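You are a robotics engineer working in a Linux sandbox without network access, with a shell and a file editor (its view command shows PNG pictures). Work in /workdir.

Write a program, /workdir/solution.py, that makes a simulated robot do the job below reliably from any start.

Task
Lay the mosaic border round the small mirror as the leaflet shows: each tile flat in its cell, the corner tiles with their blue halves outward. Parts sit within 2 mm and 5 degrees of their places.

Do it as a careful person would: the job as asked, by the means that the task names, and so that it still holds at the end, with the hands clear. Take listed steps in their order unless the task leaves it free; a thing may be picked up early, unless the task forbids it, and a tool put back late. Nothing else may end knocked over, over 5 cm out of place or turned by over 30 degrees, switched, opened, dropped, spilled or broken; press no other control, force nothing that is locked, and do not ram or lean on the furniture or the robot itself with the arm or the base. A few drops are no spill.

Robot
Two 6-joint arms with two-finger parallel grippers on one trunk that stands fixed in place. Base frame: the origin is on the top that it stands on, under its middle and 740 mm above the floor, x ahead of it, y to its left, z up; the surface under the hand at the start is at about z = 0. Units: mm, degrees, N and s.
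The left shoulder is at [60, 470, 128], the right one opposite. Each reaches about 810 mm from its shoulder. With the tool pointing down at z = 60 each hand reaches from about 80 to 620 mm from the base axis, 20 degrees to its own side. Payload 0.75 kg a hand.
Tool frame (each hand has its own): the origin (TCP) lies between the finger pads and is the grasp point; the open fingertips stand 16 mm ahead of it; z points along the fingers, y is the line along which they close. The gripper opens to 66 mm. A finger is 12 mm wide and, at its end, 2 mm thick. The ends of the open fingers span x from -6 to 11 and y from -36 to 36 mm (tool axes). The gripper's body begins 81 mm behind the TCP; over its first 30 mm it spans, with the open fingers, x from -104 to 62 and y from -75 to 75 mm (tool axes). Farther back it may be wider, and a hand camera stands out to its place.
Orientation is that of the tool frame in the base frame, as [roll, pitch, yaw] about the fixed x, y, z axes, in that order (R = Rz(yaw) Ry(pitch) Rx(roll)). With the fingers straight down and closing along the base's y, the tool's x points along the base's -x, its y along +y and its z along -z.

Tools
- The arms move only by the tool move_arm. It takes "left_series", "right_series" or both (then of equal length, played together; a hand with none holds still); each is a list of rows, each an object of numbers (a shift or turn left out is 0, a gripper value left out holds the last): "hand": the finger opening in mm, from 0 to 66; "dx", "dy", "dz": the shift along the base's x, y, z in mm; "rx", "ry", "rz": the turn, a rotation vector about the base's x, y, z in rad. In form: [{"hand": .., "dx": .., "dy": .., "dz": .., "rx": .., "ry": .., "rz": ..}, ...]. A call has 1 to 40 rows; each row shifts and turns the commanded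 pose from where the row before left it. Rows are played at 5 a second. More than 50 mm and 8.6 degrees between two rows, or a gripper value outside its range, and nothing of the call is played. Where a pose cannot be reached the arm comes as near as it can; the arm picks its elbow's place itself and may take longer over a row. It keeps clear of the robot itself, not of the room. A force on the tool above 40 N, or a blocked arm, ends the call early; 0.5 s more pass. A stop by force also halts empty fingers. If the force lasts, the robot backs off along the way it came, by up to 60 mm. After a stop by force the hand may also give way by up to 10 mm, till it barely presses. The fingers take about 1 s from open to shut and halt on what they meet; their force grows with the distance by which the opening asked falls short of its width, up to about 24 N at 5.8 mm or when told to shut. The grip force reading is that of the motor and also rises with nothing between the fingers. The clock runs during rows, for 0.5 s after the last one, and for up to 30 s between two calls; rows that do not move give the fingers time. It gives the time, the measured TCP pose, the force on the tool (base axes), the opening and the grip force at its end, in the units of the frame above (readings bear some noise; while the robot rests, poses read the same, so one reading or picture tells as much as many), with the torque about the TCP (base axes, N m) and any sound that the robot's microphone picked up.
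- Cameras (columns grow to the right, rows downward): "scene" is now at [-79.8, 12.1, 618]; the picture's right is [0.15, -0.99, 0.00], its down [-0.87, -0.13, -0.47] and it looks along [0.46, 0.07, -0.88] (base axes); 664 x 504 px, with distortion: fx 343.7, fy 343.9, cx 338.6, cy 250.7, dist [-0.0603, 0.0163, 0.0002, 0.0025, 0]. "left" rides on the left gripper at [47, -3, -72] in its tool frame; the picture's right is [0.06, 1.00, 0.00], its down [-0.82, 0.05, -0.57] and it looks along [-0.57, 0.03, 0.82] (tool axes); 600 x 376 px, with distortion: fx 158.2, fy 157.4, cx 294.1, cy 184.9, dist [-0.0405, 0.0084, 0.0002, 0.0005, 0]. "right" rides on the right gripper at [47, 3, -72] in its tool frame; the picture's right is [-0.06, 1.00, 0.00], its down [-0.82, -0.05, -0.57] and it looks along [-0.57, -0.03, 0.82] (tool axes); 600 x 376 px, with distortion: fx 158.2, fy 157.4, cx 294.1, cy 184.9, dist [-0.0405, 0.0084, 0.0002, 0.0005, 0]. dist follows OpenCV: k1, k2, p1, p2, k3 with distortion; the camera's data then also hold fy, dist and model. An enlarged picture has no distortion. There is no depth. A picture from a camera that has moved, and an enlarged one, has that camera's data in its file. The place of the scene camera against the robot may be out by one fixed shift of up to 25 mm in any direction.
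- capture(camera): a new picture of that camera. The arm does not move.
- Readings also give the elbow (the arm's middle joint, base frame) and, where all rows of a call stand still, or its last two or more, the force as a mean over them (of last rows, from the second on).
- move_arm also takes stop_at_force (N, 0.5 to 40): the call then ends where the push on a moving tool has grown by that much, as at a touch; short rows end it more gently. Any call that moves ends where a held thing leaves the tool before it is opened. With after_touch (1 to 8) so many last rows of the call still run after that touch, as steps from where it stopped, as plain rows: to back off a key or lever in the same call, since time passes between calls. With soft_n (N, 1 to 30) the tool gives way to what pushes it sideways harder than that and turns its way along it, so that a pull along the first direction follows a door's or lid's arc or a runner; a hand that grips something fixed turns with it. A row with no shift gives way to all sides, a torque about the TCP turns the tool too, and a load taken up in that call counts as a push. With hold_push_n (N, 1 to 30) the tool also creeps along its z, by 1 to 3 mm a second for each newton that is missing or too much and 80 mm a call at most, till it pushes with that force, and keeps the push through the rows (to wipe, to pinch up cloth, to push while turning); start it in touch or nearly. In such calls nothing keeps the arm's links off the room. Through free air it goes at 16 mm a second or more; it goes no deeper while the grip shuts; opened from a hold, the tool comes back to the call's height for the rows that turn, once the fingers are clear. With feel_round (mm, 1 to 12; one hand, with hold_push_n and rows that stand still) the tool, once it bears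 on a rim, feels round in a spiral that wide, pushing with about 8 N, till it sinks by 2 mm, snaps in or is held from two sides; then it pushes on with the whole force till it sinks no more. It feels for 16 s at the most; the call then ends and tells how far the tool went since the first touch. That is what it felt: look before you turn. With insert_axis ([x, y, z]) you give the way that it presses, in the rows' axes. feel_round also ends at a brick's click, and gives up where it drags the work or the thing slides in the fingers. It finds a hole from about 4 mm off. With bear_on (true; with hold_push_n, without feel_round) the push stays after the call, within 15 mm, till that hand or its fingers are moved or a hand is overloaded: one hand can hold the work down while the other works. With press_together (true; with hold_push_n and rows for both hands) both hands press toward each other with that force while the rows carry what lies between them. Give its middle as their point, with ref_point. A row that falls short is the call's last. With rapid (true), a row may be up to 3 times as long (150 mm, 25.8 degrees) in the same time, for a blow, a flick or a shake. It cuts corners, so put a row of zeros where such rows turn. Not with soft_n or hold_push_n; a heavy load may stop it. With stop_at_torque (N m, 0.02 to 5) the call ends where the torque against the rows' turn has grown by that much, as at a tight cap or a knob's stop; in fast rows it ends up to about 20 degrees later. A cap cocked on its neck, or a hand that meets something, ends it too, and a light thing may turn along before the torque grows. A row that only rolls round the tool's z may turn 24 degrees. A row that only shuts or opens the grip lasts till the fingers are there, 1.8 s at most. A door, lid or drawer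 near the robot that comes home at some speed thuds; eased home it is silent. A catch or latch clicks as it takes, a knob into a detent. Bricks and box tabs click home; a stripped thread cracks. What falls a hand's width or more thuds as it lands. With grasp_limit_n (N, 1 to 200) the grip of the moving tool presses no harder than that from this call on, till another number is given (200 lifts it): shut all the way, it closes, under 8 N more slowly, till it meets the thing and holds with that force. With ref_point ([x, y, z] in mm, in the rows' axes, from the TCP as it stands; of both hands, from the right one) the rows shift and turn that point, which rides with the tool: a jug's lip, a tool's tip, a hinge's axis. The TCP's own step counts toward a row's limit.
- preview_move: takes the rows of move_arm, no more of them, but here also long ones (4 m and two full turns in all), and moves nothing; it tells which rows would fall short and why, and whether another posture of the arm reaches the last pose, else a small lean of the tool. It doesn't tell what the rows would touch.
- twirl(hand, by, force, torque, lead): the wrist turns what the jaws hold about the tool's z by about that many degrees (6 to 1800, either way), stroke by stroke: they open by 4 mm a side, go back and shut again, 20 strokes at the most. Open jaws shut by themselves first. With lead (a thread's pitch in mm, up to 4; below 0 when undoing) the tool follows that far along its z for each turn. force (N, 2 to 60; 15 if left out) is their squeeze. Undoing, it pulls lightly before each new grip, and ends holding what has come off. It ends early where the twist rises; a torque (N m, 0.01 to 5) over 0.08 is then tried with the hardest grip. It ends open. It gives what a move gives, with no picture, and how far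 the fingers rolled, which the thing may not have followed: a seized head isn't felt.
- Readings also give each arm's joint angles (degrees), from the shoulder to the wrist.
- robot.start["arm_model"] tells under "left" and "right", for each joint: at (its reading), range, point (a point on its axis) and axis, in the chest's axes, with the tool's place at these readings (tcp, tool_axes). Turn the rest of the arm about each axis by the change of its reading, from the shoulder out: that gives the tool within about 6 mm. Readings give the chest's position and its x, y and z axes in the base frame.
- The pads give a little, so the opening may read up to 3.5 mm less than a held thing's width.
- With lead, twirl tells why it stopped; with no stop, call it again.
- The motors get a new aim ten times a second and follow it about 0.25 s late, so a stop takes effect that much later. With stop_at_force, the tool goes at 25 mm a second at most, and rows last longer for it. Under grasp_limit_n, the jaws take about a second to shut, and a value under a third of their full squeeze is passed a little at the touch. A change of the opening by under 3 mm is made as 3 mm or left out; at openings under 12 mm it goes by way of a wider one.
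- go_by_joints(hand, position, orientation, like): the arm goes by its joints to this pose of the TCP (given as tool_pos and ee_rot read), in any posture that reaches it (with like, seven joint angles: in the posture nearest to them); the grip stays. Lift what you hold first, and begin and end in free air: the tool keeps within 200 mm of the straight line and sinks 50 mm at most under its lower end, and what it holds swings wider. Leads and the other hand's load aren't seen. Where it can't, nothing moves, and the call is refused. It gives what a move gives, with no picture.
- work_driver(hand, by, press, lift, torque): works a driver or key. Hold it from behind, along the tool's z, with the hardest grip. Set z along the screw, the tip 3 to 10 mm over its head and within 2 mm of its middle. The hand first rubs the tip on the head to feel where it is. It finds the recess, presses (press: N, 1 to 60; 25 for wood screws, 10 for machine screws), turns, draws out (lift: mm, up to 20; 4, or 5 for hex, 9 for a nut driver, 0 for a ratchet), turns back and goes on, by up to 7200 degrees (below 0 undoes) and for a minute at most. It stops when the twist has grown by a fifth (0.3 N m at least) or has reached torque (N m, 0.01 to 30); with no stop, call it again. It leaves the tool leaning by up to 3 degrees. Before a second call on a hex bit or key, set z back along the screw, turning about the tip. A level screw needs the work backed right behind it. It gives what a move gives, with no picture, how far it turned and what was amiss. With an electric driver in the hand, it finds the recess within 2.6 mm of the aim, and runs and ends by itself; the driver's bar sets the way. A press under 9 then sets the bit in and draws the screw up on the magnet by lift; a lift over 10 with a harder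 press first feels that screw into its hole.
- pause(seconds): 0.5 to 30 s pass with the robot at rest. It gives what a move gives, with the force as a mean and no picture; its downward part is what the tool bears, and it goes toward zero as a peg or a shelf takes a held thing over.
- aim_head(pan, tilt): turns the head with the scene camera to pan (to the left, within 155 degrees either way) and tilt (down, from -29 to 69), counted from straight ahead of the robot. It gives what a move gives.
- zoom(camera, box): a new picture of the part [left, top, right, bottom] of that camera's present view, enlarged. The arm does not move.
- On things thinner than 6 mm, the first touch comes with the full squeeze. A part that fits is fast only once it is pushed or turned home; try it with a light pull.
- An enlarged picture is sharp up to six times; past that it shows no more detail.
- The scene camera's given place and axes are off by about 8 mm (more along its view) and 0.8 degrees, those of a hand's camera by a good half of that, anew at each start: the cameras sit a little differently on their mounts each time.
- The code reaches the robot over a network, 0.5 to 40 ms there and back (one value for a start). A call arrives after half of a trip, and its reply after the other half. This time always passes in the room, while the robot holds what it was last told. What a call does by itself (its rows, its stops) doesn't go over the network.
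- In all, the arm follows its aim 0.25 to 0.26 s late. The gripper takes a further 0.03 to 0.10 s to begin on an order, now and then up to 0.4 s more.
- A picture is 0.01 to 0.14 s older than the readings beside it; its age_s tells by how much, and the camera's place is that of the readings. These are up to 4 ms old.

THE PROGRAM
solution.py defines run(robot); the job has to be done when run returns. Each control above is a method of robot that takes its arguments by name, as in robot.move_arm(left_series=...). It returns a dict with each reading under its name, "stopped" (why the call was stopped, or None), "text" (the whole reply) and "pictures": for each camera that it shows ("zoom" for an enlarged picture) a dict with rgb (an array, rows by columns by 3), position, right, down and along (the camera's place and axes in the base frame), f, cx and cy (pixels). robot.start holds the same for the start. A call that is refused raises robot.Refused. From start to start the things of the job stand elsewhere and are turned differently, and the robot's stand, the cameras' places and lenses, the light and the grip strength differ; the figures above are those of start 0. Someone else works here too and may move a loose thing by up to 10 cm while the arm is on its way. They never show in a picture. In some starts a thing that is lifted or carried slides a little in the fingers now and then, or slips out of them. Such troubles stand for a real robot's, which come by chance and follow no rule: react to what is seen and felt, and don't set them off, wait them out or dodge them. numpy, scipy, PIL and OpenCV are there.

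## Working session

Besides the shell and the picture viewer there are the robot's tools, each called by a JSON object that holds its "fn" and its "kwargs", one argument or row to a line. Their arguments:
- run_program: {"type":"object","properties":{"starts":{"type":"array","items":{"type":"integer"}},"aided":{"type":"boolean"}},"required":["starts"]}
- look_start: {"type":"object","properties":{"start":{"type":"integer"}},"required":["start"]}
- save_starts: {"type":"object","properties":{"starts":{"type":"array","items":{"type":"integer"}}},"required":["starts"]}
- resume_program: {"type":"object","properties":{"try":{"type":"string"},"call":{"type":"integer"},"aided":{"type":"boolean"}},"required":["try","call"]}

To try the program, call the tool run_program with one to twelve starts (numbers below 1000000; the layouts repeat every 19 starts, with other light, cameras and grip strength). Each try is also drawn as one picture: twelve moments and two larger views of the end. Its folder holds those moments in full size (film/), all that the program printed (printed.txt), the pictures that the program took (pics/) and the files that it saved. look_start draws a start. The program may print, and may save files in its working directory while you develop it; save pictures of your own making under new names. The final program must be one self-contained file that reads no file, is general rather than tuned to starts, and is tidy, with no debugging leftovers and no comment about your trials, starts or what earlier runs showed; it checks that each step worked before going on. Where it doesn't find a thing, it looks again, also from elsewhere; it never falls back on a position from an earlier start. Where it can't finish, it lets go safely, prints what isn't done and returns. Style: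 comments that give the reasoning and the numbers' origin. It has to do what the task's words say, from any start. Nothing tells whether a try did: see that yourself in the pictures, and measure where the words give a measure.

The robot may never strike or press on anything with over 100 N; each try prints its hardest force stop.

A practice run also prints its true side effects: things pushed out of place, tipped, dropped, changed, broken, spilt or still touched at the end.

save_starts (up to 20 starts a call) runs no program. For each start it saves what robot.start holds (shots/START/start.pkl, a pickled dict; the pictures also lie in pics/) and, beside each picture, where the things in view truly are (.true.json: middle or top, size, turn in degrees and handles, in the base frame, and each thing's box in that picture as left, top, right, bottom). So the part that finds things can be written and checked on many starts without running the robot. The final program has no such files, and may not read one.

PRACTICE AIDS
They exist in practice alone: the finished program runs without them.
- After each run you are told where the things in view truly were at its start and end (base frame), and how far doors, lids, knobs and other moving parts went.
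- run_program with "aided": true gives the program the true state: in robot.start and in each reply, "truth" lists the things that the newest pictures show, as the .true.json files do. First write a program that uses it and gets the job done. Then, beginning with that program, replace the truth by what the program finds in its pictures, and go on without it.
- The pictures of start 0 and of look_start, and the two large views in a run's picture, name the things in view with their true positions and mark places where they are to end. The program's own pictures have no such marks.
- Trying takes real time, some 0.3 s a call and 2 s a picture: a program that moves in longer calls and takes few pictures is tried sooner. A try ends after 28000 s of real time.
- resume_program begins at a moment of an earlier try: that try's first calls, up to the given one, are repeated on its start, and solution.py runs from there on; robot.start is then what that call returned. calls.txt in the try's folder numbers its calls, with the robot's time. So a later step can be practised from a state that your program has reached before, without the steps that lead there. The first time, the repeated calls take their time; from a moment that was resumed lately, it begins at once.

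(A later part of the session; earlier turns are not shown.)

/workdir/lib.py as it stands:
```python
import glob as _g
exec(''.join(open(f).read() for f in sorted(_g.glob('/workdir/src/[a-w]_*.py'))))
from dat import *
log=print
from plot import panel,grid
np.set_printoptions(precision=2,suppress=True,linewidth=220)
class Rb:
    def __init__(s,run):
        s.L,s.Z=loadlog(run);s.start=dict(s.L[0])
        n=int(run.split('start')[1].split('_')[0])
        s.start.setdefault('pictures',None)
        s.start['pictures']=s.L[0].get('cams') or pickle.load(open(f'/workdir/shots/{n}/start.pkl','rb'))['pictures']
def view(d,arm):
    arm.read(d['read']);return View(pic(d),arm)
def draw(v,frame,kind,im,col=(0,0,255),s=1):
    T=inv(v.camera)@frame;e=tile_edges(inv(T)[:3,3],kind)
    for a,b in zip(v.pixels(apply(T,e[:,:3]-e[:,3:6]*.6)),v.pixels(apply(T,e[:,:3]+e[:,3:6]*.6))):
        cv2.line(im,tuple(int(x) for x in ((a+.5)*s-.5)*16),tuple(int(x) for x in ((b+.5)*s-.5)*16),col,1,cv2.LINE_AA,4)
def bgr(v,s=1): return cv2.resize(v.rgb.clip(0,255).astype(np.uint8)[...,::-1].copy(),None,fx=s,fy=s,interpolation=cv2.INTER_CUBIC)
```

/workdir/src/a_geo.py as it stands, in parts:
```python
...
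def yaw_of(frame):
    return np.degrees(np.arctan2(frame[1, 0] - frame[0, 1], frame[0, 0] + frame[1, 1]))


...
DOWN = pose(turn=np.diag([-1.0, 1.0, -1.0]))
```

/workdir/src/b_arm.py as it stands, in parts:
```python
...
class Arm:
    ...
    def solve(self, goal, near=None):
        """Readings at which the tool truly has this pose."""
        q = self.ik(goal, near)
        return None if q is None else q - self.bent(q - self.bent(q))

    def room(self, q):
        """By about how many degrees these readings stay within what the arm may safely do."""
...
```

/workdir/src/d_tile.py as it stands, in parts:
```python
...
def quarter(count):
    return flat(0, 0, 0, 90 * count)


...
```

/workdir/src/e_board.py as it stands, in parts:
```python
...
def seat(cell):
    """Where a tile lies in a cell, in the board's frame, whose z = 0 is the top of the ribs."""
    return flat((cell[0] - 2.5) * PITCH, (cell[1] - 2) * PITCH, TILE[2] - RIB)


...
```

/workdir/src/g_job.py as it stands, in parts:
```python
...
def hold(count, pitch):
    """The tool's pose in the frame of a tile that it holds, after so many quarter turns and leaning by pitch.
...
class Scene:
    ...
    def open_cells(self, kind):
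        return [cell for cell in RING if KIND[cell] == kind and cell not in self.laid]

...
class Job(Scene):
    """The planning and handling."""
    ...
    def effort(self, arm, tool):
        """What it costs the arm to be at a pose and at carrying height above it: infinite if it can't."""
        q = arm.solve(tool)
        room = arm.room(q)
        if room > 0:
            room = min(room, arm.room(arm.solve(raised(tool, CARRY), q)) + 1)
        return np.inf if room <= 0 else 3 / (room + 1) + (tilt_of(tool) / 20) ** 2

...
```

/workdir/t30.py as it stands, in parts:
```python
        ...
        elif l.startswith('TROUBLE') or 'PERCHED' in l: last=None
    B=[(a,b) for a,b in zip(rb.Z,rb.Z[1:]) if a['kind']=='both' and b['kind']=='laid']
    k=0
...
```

```bash
cd /workdir && cat > t32.py <<'E'
from t9 import *
def job_at(run,n=None):
    rb=Rb(run);job=Job(rb);rb.mark=lambda **k:0;rb.near=lambda f:''
    cal=[d for d in rb.L if 'cal' in d][0]['cal']
    for a in job.arms: a.errors,a.mount,a.balance=cal[a.name]
    d=[d for d in rb.Z if 'laid' in d and d.get('board') is not None and (n is None or d['n']<=n)][-1]
    job.board=job.plane=d['board'];job.laid=d['laid'];job.working=job.arms[d['hand']=='right']
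    return rb,job
if __name__=='__main__':
    rb,job=job_at('017_start18')
    print(job.board[:3,3],job.open_cells('blue'))
    for cell in ((0,2),(0,3)):
      for a in job.arms:
        for count in range(4):
            t=[job.board@seat(cell)@quarter(count)@hold(0,p) for p in range(-40,41,10)]
            print(cell,a.name,count,'yaw %.0f'%yaw_of(t[4]@DOWN),np.array([a.room(a.solve(x)) for x in t]).round(1),np.array([job.effort(a,x) for x in t]).round(1))
E
python3 t32.py; sed -i "s/B=\[(a,b) for a,b in zip(rb.Z,rb.Z\[1:\])/Z=[d for d in rb.Z if d['kind']!='released'];B=[(a,b) for a,b in zip(Z,Z[1:])/" t30.py;python3 t30.py 017_start{18,10,12,2,4,6}
```

```text
[194.31  25.1   22.35] [(0, 2)]
(0, 2) left 0 yaw 11 [-9.1 -8.1 -6.  -3.2  0.4  4.6  9.1  3.8 -2.3] [inf inf inf inf 2.2 0.6 0.9 2.2 inf]
(0, 2) left 1 yaw 101 [ -5.8  -4.3  -3.9  -3.1  -2.1  -2.1  -0.5  -2.8 -20.2] [inf inf inf inf inf inf inf inf inf]
(0, 2) left 2 yaw -169 [ 4.4  3.6 -1.8 -6.5 -9.7 -9.1 -7.2 -6.  -7.9] [3.7 2.3 inf inf inf inf inf inf inf]
(0, 2) left 3 yaw -79 [-14.2  -2.1  -1.   -2.2  -1.9  -0.    2.7   0.8 -99. ] [inf inf inf inf inf inf 1.8 3.9 inf]
(0, 2) right 0 yaw 11 [-9.1 -8.1 -6.  -3.2  0.4  4.6  9.1  3.8 -2.3] [inf inf inf inf 2.2 0.6 0.9 2.2 inf]
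(0, 2) right 1 yaw 101 [ -6.1  -0.9  -1.2  -0.6  -2.1  -2.1  -0.5  -0.  -99. ] [inf inf inf inf inf inf inf inf inf]
(0, 2) right 2 yaw -169 [ 4.4  3.6 -1.8 -6.5 -9.7 -9.1 -7.2 -6.  -7.9] [3.7 2.3 inf inf inf inf inf inf inf]
(0, 2) right 3 yaw -79 [-99.   -1.2  -1.   -2.2  -1.9  -0.    2.7   0.8  -6.4] [inf inf inf inf inf inf 1.8 3.9 inf]
(0, 3) left 0 yaw 11 [-7.1 -6.3 -4.7 -2.1  1.2  5.2  9.5  3.7 -2.4] [inf inf inf inf 1.4 0.6 0.9 2.3 inf]
(0, 3) left 1 yaw 101 [ -4.1  -3.9  -3.4  -2.5  -1.1   1.4   2.4  -4.9 -36.8] [inf inf inf inf inf 1.8 2.  inf inf]
(0, 3) left 2 yaw -169 [ 4.3  4.1 -1.1 -5.3 -7.5 -7.2 -5.8 -4.8 -8. ] [3.7 2.2 inf inf inf inf inf inf inf]
(0, 3) left 3 yaw -79 [-31.1  -4.2  -1.3  -0.7  -1.3  -2.3  -1.6   0.2  -5.4] [inf inf inf inf inf inf inf 4.6 inf]
(0, 3) right 0 yaw 11 [-7.1 -6.3 -4.7 -2.1  1.2  5.2  9.5  3.7 -2.4] [inf inf inf inf 1.4 0.6 0.9 2.3 inf]
(0, 3) right 1 yaw 101 [ -5.4  -0.5  -1.9  -2.2  -0.8   1.7   2.4 -99.  -99. ] [inf inf inf inf inf 1.4 2.3 inf inf]
(0, 3) right 2 yaw -169 [ 4.3  4.1 -1.1 -5.3 -7.5 -7.2 -5.8 -4.8 -8. ] [3.7 2.2 inf inf inf inf inf inf inf]
(0, 3) right 3 yaw -79 [-99.  -99.   -1.3  -0.7  -1.3  -2.3  -1.6   0.2  -5.8] [inf inf inf inf inf inf inf 4.6 inf]
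corner 24 perched 0 along 0.55+-0.39 across 0.08+-0.27 down z -0.05+-0.73 held z 15.4+-1.1 final x 0.44+-0.16 perched along []
teal 24 perched 0 along 0.37+-0.35 across -0.00+-0.28 down z 0.48+-0.76 held z 15.1+-0.8 final x 0.32+-0.32 perched along []
yellow 26 perched 2 along 0.33+-0.35 across -0.07+-0.36 down z 0.53+-0.66 held z 15.3+-1.2 final x 0.32+-0.19 perched along [0.16 0.45]
blue 26 perched 3 along 0.30+-0.41 across 0.16+-0.46 down z 0.52+-0.56 held z 15.0+-1.2 final x 0.26+-0.45 perched along [ 0.19 -0.11  1.97]
white 10 perched 0 along 0.43+-0.43 across -0.08+-0.26 down z 0.16+-0.94 held z 15.3+-1.1 final x 0.36+-0.18 perched along []
```

```bash
cd /workdir && ls && wc -l src/*.py && cat src/a_geo.py src/b_arm.py src/c_view.py
```

```text
__pycache__
an10.py
an6.py
an7.py
an8.py
an9.py
build.sh
dat.py
dev_board.py
ed.py
exp
lib.py
mont.py
old
pics
plot.py
runs
shots
sm.sh
solution.py
src
start0
t1.py
t10.py
t11.py
t12.py
t13.py
t14.py
t15.py
t16.py
t17.py
t18.py
t19.py
t2.py
t20.py
t21.py
t22.py
t23.py
t24.py
t25.py
t26.py
t27.py
t28.py
t29.py
t3.py
t30.py
t31.py
t32.py
t4.py
t5.py
t6.py
t7.py
t8.py
t9.py
v3.py
   79 src/a_geo.py
  233 src/b_arm.py
   97 src/c_view.py
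  211 src/d_tile.py
  144 src/e_board.py
   76 src/f_calib.py
  701 src/g_job.py
   34 src/x_log.py
 1575 total
from itertools import product

import cv2
import numpy as np
from scipy.ndimage import gaussian_filter1d, maximum_filter1d
from scipy.optimize import least_squares
from scipy.spatial.transform import Rotation

X, Y, Z = np.eye(3)


def rot(vector):
    """Rotation matrix of a rotation vector in radians."""
    return cv2.Rodrigues(np.asarray(vector, float))[0]


def rotvec(matrix):
    return Rotation.from_matrix(matrix[:3, :3]).as_rotvec()


def pose(place=(0, 0, 0), turn=np.eye(3)):
    frame = np.eye(4)
    frame[:3, :3], frame[:3, 3] = turn, place
    return frame


def flat(x, y, z, yaw=0.0):
    """A level frame, turned by yaw degrees."""
    return pose((x, y, z), rot(Z * np.radians(yaw)))


def nudge(step):
    """The frame of a small shift (mm) and turn (rad)."""
    return pose(step[:3], rot(step[3:6]))


def raised(frame, z):
    """The same frame, lifted to z if it is lower."""
    return pose(Z * max(z - frame[2, 3], 0)) @ frame


def inv(frame):
    return pose(-frame[:3, :3].T @ frame[:3, 3], frame[:3, :3].T)


def apply(frame, points):
    return np.asarray(points, float) @ frame[:3, :3].T + frame[:3, 3]


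def gap(a, b):
    """Shift and turn that lead from frame a to frame b, in a's axes."""
    between = inv(a) @ b
    return np.r_[between[:3, 3], rotvec(between)]


def unit(vectors):
    return vectors / np.maximum(np.linalg.norm(vectors, axis=-1, keepdims=True), 1e-9)


def meeting(rays):
    """The point nearest to some rays, each given by two points."""
    across = [np.cross(np.eye(3), unit(end - start)) for start, end in rays]
    return np.linalg.lstsq(np.vstack(across), np.concatenate([a @ ray[0] for a, ray in zip(across, rays)]), rcond=None)[0]


def yaw_of(frame):
    return np.degrees(np.arctan2(frame[1, 0] - frame[0, 1], frame[0, 0] + frame[1, 1]))


def tilt_of(frame):
    return np.degrees(np.arccos(np.clip(abs(frame[2, 2]), 0, 1)))


def wrap(angle, period=360.0):
    return (angle + period / 2) % period - period / 2


# The tool pointing straight down, fingers closing along y, hand camera on the -x side.
DOWN = pose(turn=np.diag([-1.0, 1.0, -1.0]))


class Trouble(Exception):
    """A step has failed in a way that the caller may try again."""


BODY = np.array([(x, y, -81) for x, y in ((-104, -40), (-104, 40), (-50, -65), (-50, 65), (62, -50), (62, 50), (0, -70), (0, 70), (62, 0), (-104, 0))])


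class Arm:
    """One arm, steered in joint angles (degrees) so that each joint's friction can be allowed for."""

    JOINTS = [0, 1, 3, 4, 5, 6]  # the third of the seven readings is a joint that this arm lacks

    def __init__(self, robot, name):
        self.robot, self.name = robot, name
        self.side = 1 if name == "left" else -1
        model, chest = robot.start["arm_model"][name], np.array(robot.start["chest position"])
        self.at = np.array(model["at"])[self.JOINTS]
        self.points = np.array(model["point"])[self.JOINTS] + chest
        self.axes = unit(np.array(model["axis"])[self.JOINTS])
        self.home = pose(model["tcp"] + chest, Rotation.from_matrix(np.array(model["tool_axes"]).T).as_matrix())
        self.shoulder = self.points[1]
        self.arm_length = np.linalg.norm(np.diff(self.points[[1, 2, 4]], axis=0), axis=1).sum()
        self.hand_length = np.linalg.norm(self.home[:3, 3] - self.points[4])
        self.aim, self.lost = None, True
        self.read(robot.start)
        picture = robot.start["pictures"][name]
        axes = Rotation.from_matrix(np.array([picture["right"], picture["down"], picture["along"]]).T).as_matrix()
        self.given_mount = self.mount = inv(self.pose) @ pose(picture["position"], axes)
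        self.errors, self.balance = np.zeros(8), np.ones(3, np.float32)

    def chain(self, q):
        """Tool pose for these angles, with the joints' axes and a point on each."""
        frame, axes, points = np.eye(4), np.empty((6, 3)), np.empty((6, 3))
        for i, angle in enumerate(np.radians(q - self.at)):
            axes[i], points[i] = frame[:3, :3] @ self.axes[i], apply(frame, self.points[i])
            turn = rot(self.axes[i] * angle)
            frame = frame @ pose(self.points[i] - turn @ self.points[i], turn)
        return frame @ self.home, axes, points

    def fk(self, q):
        return self.chain(q)[0]

    def bent(self, q):
        """How far the joints truly stand from their readings: a fixed part, and a sag of shoulder and elbow."""
        upper, fore = np.radians([q[1], q[1] + q[2]])
        sag = [0, (np.sin(upper) + np.sin(fore)) / 2 - 0.8, np.sin(fore) - 0.9, 0, 0, 0]
        return self.errors[:6] + sag * self.errors[[6, 6, 7, 7, 7, 7]]

    def tool(self, q):
        """The true pose of the tool at these readings."""
        return self.fk(q + self.bent(q))

    def jacobian(self, q):
        """Tool pose, and its motion (mm, rad; base axes) for one degree of each joint."""
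        frame, axes, points = self.chain(q)
        return frame, np.radians(np.vstack([np.cross(axes, frame[:3, 3] - points).T, axes.T]))

    def ik(self, goal, q=None):
        """Angles at which the motors read this tool pose, near q or else with the elbow up; None if out of reach."""
        out = goal[:3, 3] - self.hand_length * goal[:3, 2] - self.shoulder
        if np.linalg.norm(out) > self.arm_length - 3:
            return None
        fresh = q is None
        if fresh:
            swing = np.degrees(np.arctan2(-self.side * out[1], out[0]))
            q = np.array([swing, 10, 90, 0, 80, swing + self.side * yaw_of(goal @ DOWN)])
        for _ in range(25):
            frame, jac = self.jacobian(q)
            step = np.linalg.solve(jac, np.r_[goal[:3, 3] - frame[:3, 3], rotvec(goal[:3, :3] @ frame[:3, :3].T)])
            q = q + step * min(1.0, 20 / max(abs(step).max(), 1e-9))
            if abs(step).max() < 0.02:
                return np.r_[q[:5], wrap(q[5])] if fresh else q
        return None

    def solve(self, goal, near=None):
        """Readings at which the tool truly has this pose."""
        q = self.ik(goal, near)
        return None if q is None else q - self.bent(q - self.bent(q))

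    def room(self, q):
        """By about how many degrees these readings stay within what the arm may safely do."""
        if q is None:
            return -99.0
        frame, _, points = self.chain(q + self.bent(q))
        body = apply(frame, BODY)
        clear = [45 - self.side * (points[2, 1] - self.shoulder[1]),
                 np.linalg.norm(body[:, :2], axis=1).min() - 50,
                 np.linalg.norm(body[:, :2] - self.shoulder[:2], axis=1).min() - 70,
                 (490 + 0.68 * body[:, 2] - body[:, 0]).min(),
                 body[:, 2].min() - 45]
        return min(q[2] - 26, 120 - q[4], q[4] - 20, 169 - abs(q[5]), 60 - abs(q[3]), min(clear) / 4)

    def read(self, reply):
        name = self.name
        self.pose = pose(reply[name + "_tool_pos"],
                         Rotation.from_euler("xyz", reply[name + "_ee_rot"], degrees=True).as_matrix())
        # The joints are read to 0.1 degree, which is 0.8 mm at the tool; the pose tells them more finely.
        rough = np.array(reply[name + "_joint angles"], float)[self.JOINTS]
        fine = self.ik(self.pose, rough)
        self.q = rough if fine is None else fine
        self.opening, self.push = reply[name + "_opening"], reply[name + "_ft_force"][2]

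    def here(self):
        return self.tool(self.q)

    def look(self, box):
        return View(self.robot.zoom(camera=self.name, box=box)["pictures"]["zoom"], self)

    def band(self, q):
        """Middle and half width of each joint's dead band (its reading less its aim), from sweeps of single joints.

        The shoulder's grows with the reach, as its load does.
        """
        reach = np.linalg.norm((self.chain(q)[2][4] - self.shoulder)[:2])
        return (np.array([0, 0.003 * reach, 0.35, 0, 0.03, 0]),
                np.array([0.15, 0.25 + 0.002 * reach, 0.3, 0.05, 0.08, 0.1]))

    def anchor(self, q):
        """Go to these angles by an absolute move in free air, after which the commanded pose is known."""
        goal = self.fk(q)
        self.read(self.robot.go_by_joints(
            hand=self.name, position=goal[:3, 3].tolist(), like=np.insert(q, 2, 0).tolist(),
            orientation=Rotation.from_matrix(goal[:3, :3]).as_euler("xyz", degrees=True).tolist()))
        self.aim, self.lost = goal, False

    def follow(self, path, grip=None, touch=False):
        """Play a list of joint angles, leading each joint by its dead band on the side that it moves to.

        With touch the move may end on something, and the lead is then taken off so that it doesn't press.
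        """
        aims, before, way = [], self.q, np.zeros(6)
        for q in path:
            # The arm is over a row late. Where the shoulder or the elbow turns back, it needs time to arrive first.
            if (way * (q - before) < -0.02)[1:3].any():
                aims += [aims[-1]] * 2
            way = np.where(abs(q - before) > 0.02, np.sign(q - before), way)
            middle, half = self.band(q)
            aims.append(q - middle + way * half)
            before = q
        if len(path) == 1:
            # A very short step sticks and then jumps; a shake of the shoulder's aim within its band loosens it.
            aims.insert(0, aims[0] - np.eye(6)[1] * 0.5 * (way[1] or 1))
        if touch:
            aims += [aims[-1], aims[-1], aims[-1] - np.eye(6)[1] * half[1]]
        rows = []
        for aim in map(self.fk, aims):
            shift, turn = aim[:3, 3] - self.aim[:3, 3], rotvec(aim[:3, :3] @ self.aim[:3, :3].T)
            parts = int(max(np.linalg.norm(shift) / 49.5, np.linalg.norm(turn) / 0.149)) + 1  # a row's limits
            rows += [dict(zip(("dx", "dy", "dz", "rx", "ry", "rz"), (np.r_[shift, turn] / parts).tolist()))
                     for _ in range(parts)]
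            self.aim = aim
        if grip is not None:
            rows[0]["hand"] = float(grip)
        q0 = self.q
        for first in range(0, len(rows), 40):
            reply = self.robot.move_arm(**{self.name + "_series": rows[first:first + 40]})
            self.read(reply)
            self.robot.mark(hand=self.name, goal=q, q=self.q, q0=q0, free=not touch, rows=len(rows)) #dbg
            if reply["stopped"]:
                break
        if reply["stopped"] or abs(self.q - q).max() > 8 or np.linalg.norm(gap(self.pose, self.fk(q))[:3]) > 30:
            # Either way the robot has made the measured pose the commanded one.
            self.aim, self.lost = self.fk(self.q - self.band(self.q)[0] / 2), True
            raise Trouble(reply["stopped"] or "the arm fell short")
        if not touch:
            # The commanded pose drifts. Most of a single miss is chance, so only a share is allowed for.
            self.aim = self.fk(aims[-1] + 0.4 * np.clip(self.q - q, -1, 1))
        # Friction alone reads as up to 6 N.
        if self.push > 15 and self.pose[2, 3] < 75 and self.pose[2, 3] < self.fk(q0)[2, 3] + 5:
            raise Trouble("something is under the hand")

    def grip(self, opening):
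        """Open or shut the fingers while the arm stands still."""
        self.read(self.robot.move_arm(**{self.name + "_series": [{"hand": float(opening)}]}))

    def line(self, start, goal):
        """Joint angles along a straight line of the tool, at most 40 mm and 8 degrees apart."""
        a, b, change = self.fk(start)[:3, 3], self.fk(goal)[:3, 3], goal - start
        swing = abs(change[5] - change[0]) + abs(change[3]) + abs(change[[1, 2, 4]].sum())
        count = int(max(np.linalg.norm(b - a) / 40, swing / 8)) + 1
        path = []
        for share in np.arange(1, count) / count:
            seed = start + share * change
            q = self.ik(pose(a + share * (b - a), self.fk(seed)[:3, :3]), seed)
            path.append(q if self.room(q) > -1 else seed)
        return path + [goal]

    def lifted(self, q, z):
        """Angles that put the tool over the same place, at z or higher. At the end of its reach the shoulder alone lifts."""
        up = self.solve(raised(self.tool(q), z), q)
        return up if self.room(up) > -3 else self.lowered(min(self.tool(q)[2, 3] - z, 0), q)

    def go(self, stations, grip=None):
        """Go in straight lines through a list of joint angles, slowing down before the last."""
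        path, goal = [self.q], stations[-1]
        for station in stations:
            path += self.line(path[-1], station)
        path = [q for before, q in zip(path, path[1:]) if abs(q - before).max() > 0.05] or [goal]
        last = ([self.q] + path)[-2]
        self.follow(path[:-1] + [goal + (last - goal) * 0.3, goal], grip)

    def rise(self, z):
        self.go([self.lifted(self.q, z)])

    def travel(self, frame, height=None, grip=None):
        """Take the tool to a pose: straight, or with the TCP at least at that height on the way across."""
        goal = self.solve(frame, None if height else self.q)
        if self.room(goal) < -3:
            raise Trouble("a place is out of reach")
        self.go([self.lifted(self.q, height), self.lifted(goal, height), goal] if height else [goal], grip)

    def settle(self, frame, within):
        """Go straight to a pose, and correct by the readings till the tool is within so many mm of it."""
        self.travel(frame)
        for _ in range(4):
            if np.linalg.norm(gap(self.here(), frame) * [1, 1, 1, 40, 40, 40]) < within:
                return
            self.follow([self.solve(frame, self.q)])

    def step(self, q, point, joints, axes, change):
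        """Angles that shift a point of the tool or turn it along the given axes (0 to 5), by the given joints alone."""
        frame, jac = self.jacobian(q + self.bent(q))
        jac[:3] += np.cross(jac[3:], point - frame[:3, 3], axis=0)
        q = q.copy()
        q[joints] += np.linalg.solve(jac[np.ix_(axes, joints)], np.asarray(change)[axes])
        return q

    def lowered(self, depth, q=None):
        """Angles that lower the tool by the shoulder alone: with the other joints at rest it strays least."""
        q = self.q if q is None else q
        return self.step(q, self.tool(q)[:3, 3], [1], [2], Z * -depth)


class View:
    """An enlarged hand-camera picture: a plain pinhole, white-balanced, with the arm's state at that time."""

    def __init__(self, picture, arm):
        self.rgb = np.asarray(picture["rgb"], np.float32) * arm.balance
        self.f, self.middle = picture["f"], np.array([picture["cx"], picture["cy"]]) + PIXEL_ORIGIN
        self.size = np.array(self.rgb.shape[1::-1])
        self.arm, self.q, self.opening = arm, arm.q, arm.opening
        self.camera = arm.tool(arm.q) @ arm.mount

    def pixels(self, points):
        """Pixels of points that are given in the camera's frame."""
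        return self.f * points[..., :2] / np.maximum(points[..., 2:], 1e-3) + self.middle

    def sample(self, pixels):
        where = pixels.reshape(-1, pixels.shape[-2], 2).astype(np.float32)
        values = cv2.remap(self.rgb, where, None, cv2.INTER_LINEAR, borderMode=cv2.BORDER_REPLICATE)
        return values.reshape(pixels.shape[:-1] + (3,))

    def shows(self, points, fingers=True):
        """Which points (camera frame) lie in the picture, and not in the two quadrants that the fingers fill."""
        pixels = self.pixels(points)
        good = ((pixels > 3) & (pixels < self.size - 4)).all(-1) & (points[..., 2] > 20)
        if fingers:
            eye, ray = self.arm.mount[:3, 3], points @ self.arm.mount[:3, :3].T
            level = eye + ray * (TIP[2] - eye[2]) / np.maximum(ray[..., 2:], 1e-3)
            good &= (level[..., 0] > TIP[0] + 1) | (abs(level[..., 1]) < self.opening / 2 - 1)
        return good

    def from_above(self, low, high, z, step):
        """The picture laid onto the level plane at z: colours, where they are valid, and their x, y, z."""
        x, y = np.meshgrid(np.arange(low[0], high[0], step), np.arange(low[1], high[1], step))
        places = np.dstack([x, y, np.full_like(x, z)])
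        points = apply(inv(self.camera), places)
        return self.sample(self.pixels(points)), self.shows(points), places

    def across(self, frame, points, along, outward, offsets, spread):
        """Colour profiles across model edges (offsets in mm), each a mean over a short piece of the edge."""
        sideways = np.array([-spread, 0, spread])[:, None, None] * along[:, None, None]
        places = points[:, None, None] + sideways + offsets[:, None] * outward[:, None, None]
        return self.sample(self.pixels(apply(frame, places))).mean(1)


PIXEL_ORIGIN = 0.0
TIP = np.array([8.0, 0.0, 16.0])


def peak(response, offsets):
    """Place and height of each row's highest value, between samples by a parabola."""
    rows, best = np.arange(len(response)), response.argmax(1)
    inner = np.clip(best, 1, response.shape[1] - 2)
    a, b, c = (response[rows, inner + k] for k in (-1, 0, 1))
    part = np.clip(0.5 * (a - c) / np.minimum(a - 2 * b + c, -1e-9), -1, 1)
    return offsets[inner] + part * (offsets[1] - offsets[0]), np.where(best == inner, b, 0)


def first_peak(response, least):
    """Each row's response up to its first peak that is higher than least, and zero from there on."""
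    passed = np.maximum.accumulate((response[:, :-1] > least) & (np.diff(response) < 0), axis=1)
    return response * ~np.pad(passed[:, :-1], ((0, 0), (2, 0)))


def hidden(eye, points, boxes, spare=2.5):
    """Which points are hidden from the eye by one of the tiles whose poses are given, but for the last few mm."""
    blocked = np.zeros(len(points), bool)
    for box in boxes:
        start = apply(inv(box), eye)
        ray = apply(inv(box), points) - start
        ray[abs(ray) < 1e-6] = 1e-6
        a, b = (TILE + 0.5 - start) / ray, (-TILE - 0.5 - start) / ray
        enter, leave = np.minimum(a, b).max(1), np.maximum(a, b).min(1)
        blocked |= (enter < leave) & (enter < 1 - spare / np.linalg.norm(ray, axis=1))
    return blocked


def fit_edges(frame, measure, reaches, expected, doubt):
    """Fit a thing's pose in the camera's frame to edges found ever nearer to the model's.

    measure(frame, reach) gives rows of: model point, edge direction, found point (in the thing's frame), error.
    A found point and the edge's direction span a plane with the camera; the model point should lie in it.
    doubt holds the standard errors (mm, degrees) of the expected pose.
    Returns the pose, its covariance, and the misfits (mm) of the last edges found.
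    """
    firmness = 1 / (np.array(doubt) * np.radians([57.3] * 3 + [1] * 3)) ** 2
    for reach in reaches:
        rows = measure(frame, reach)
        points, error = rows[:, :3], rows[:, 9]
        planes = unit(np.cross(apply(frame, rows[:, 6:9]), rows[:, 3:6] @ frame[:3, :3].T))
        for turn in range(1, 7):
            misfit, normal = (apply(frame, points) * planes).sum(1), planes @ frame[:3, :3]
            pull = np.c_[normal, np.cross(points, normal)]
            weight = 1 / (error * (1 + (misfit / np.maximum(2.5 * error, 0.7 * reach / turn ** 1.5)) ** 2)) ** 2
            spread = np.linalg.inv(pull.T @ (pull * weight[:, None]) + np.diag(firmness))
            frame = frame @ nudge(spread @ (firmness * gap(frame, expected) - pull.T @ (weight * misfit)))
    return frame, spread, (apply(frame, points) * planes).sum(1)
```

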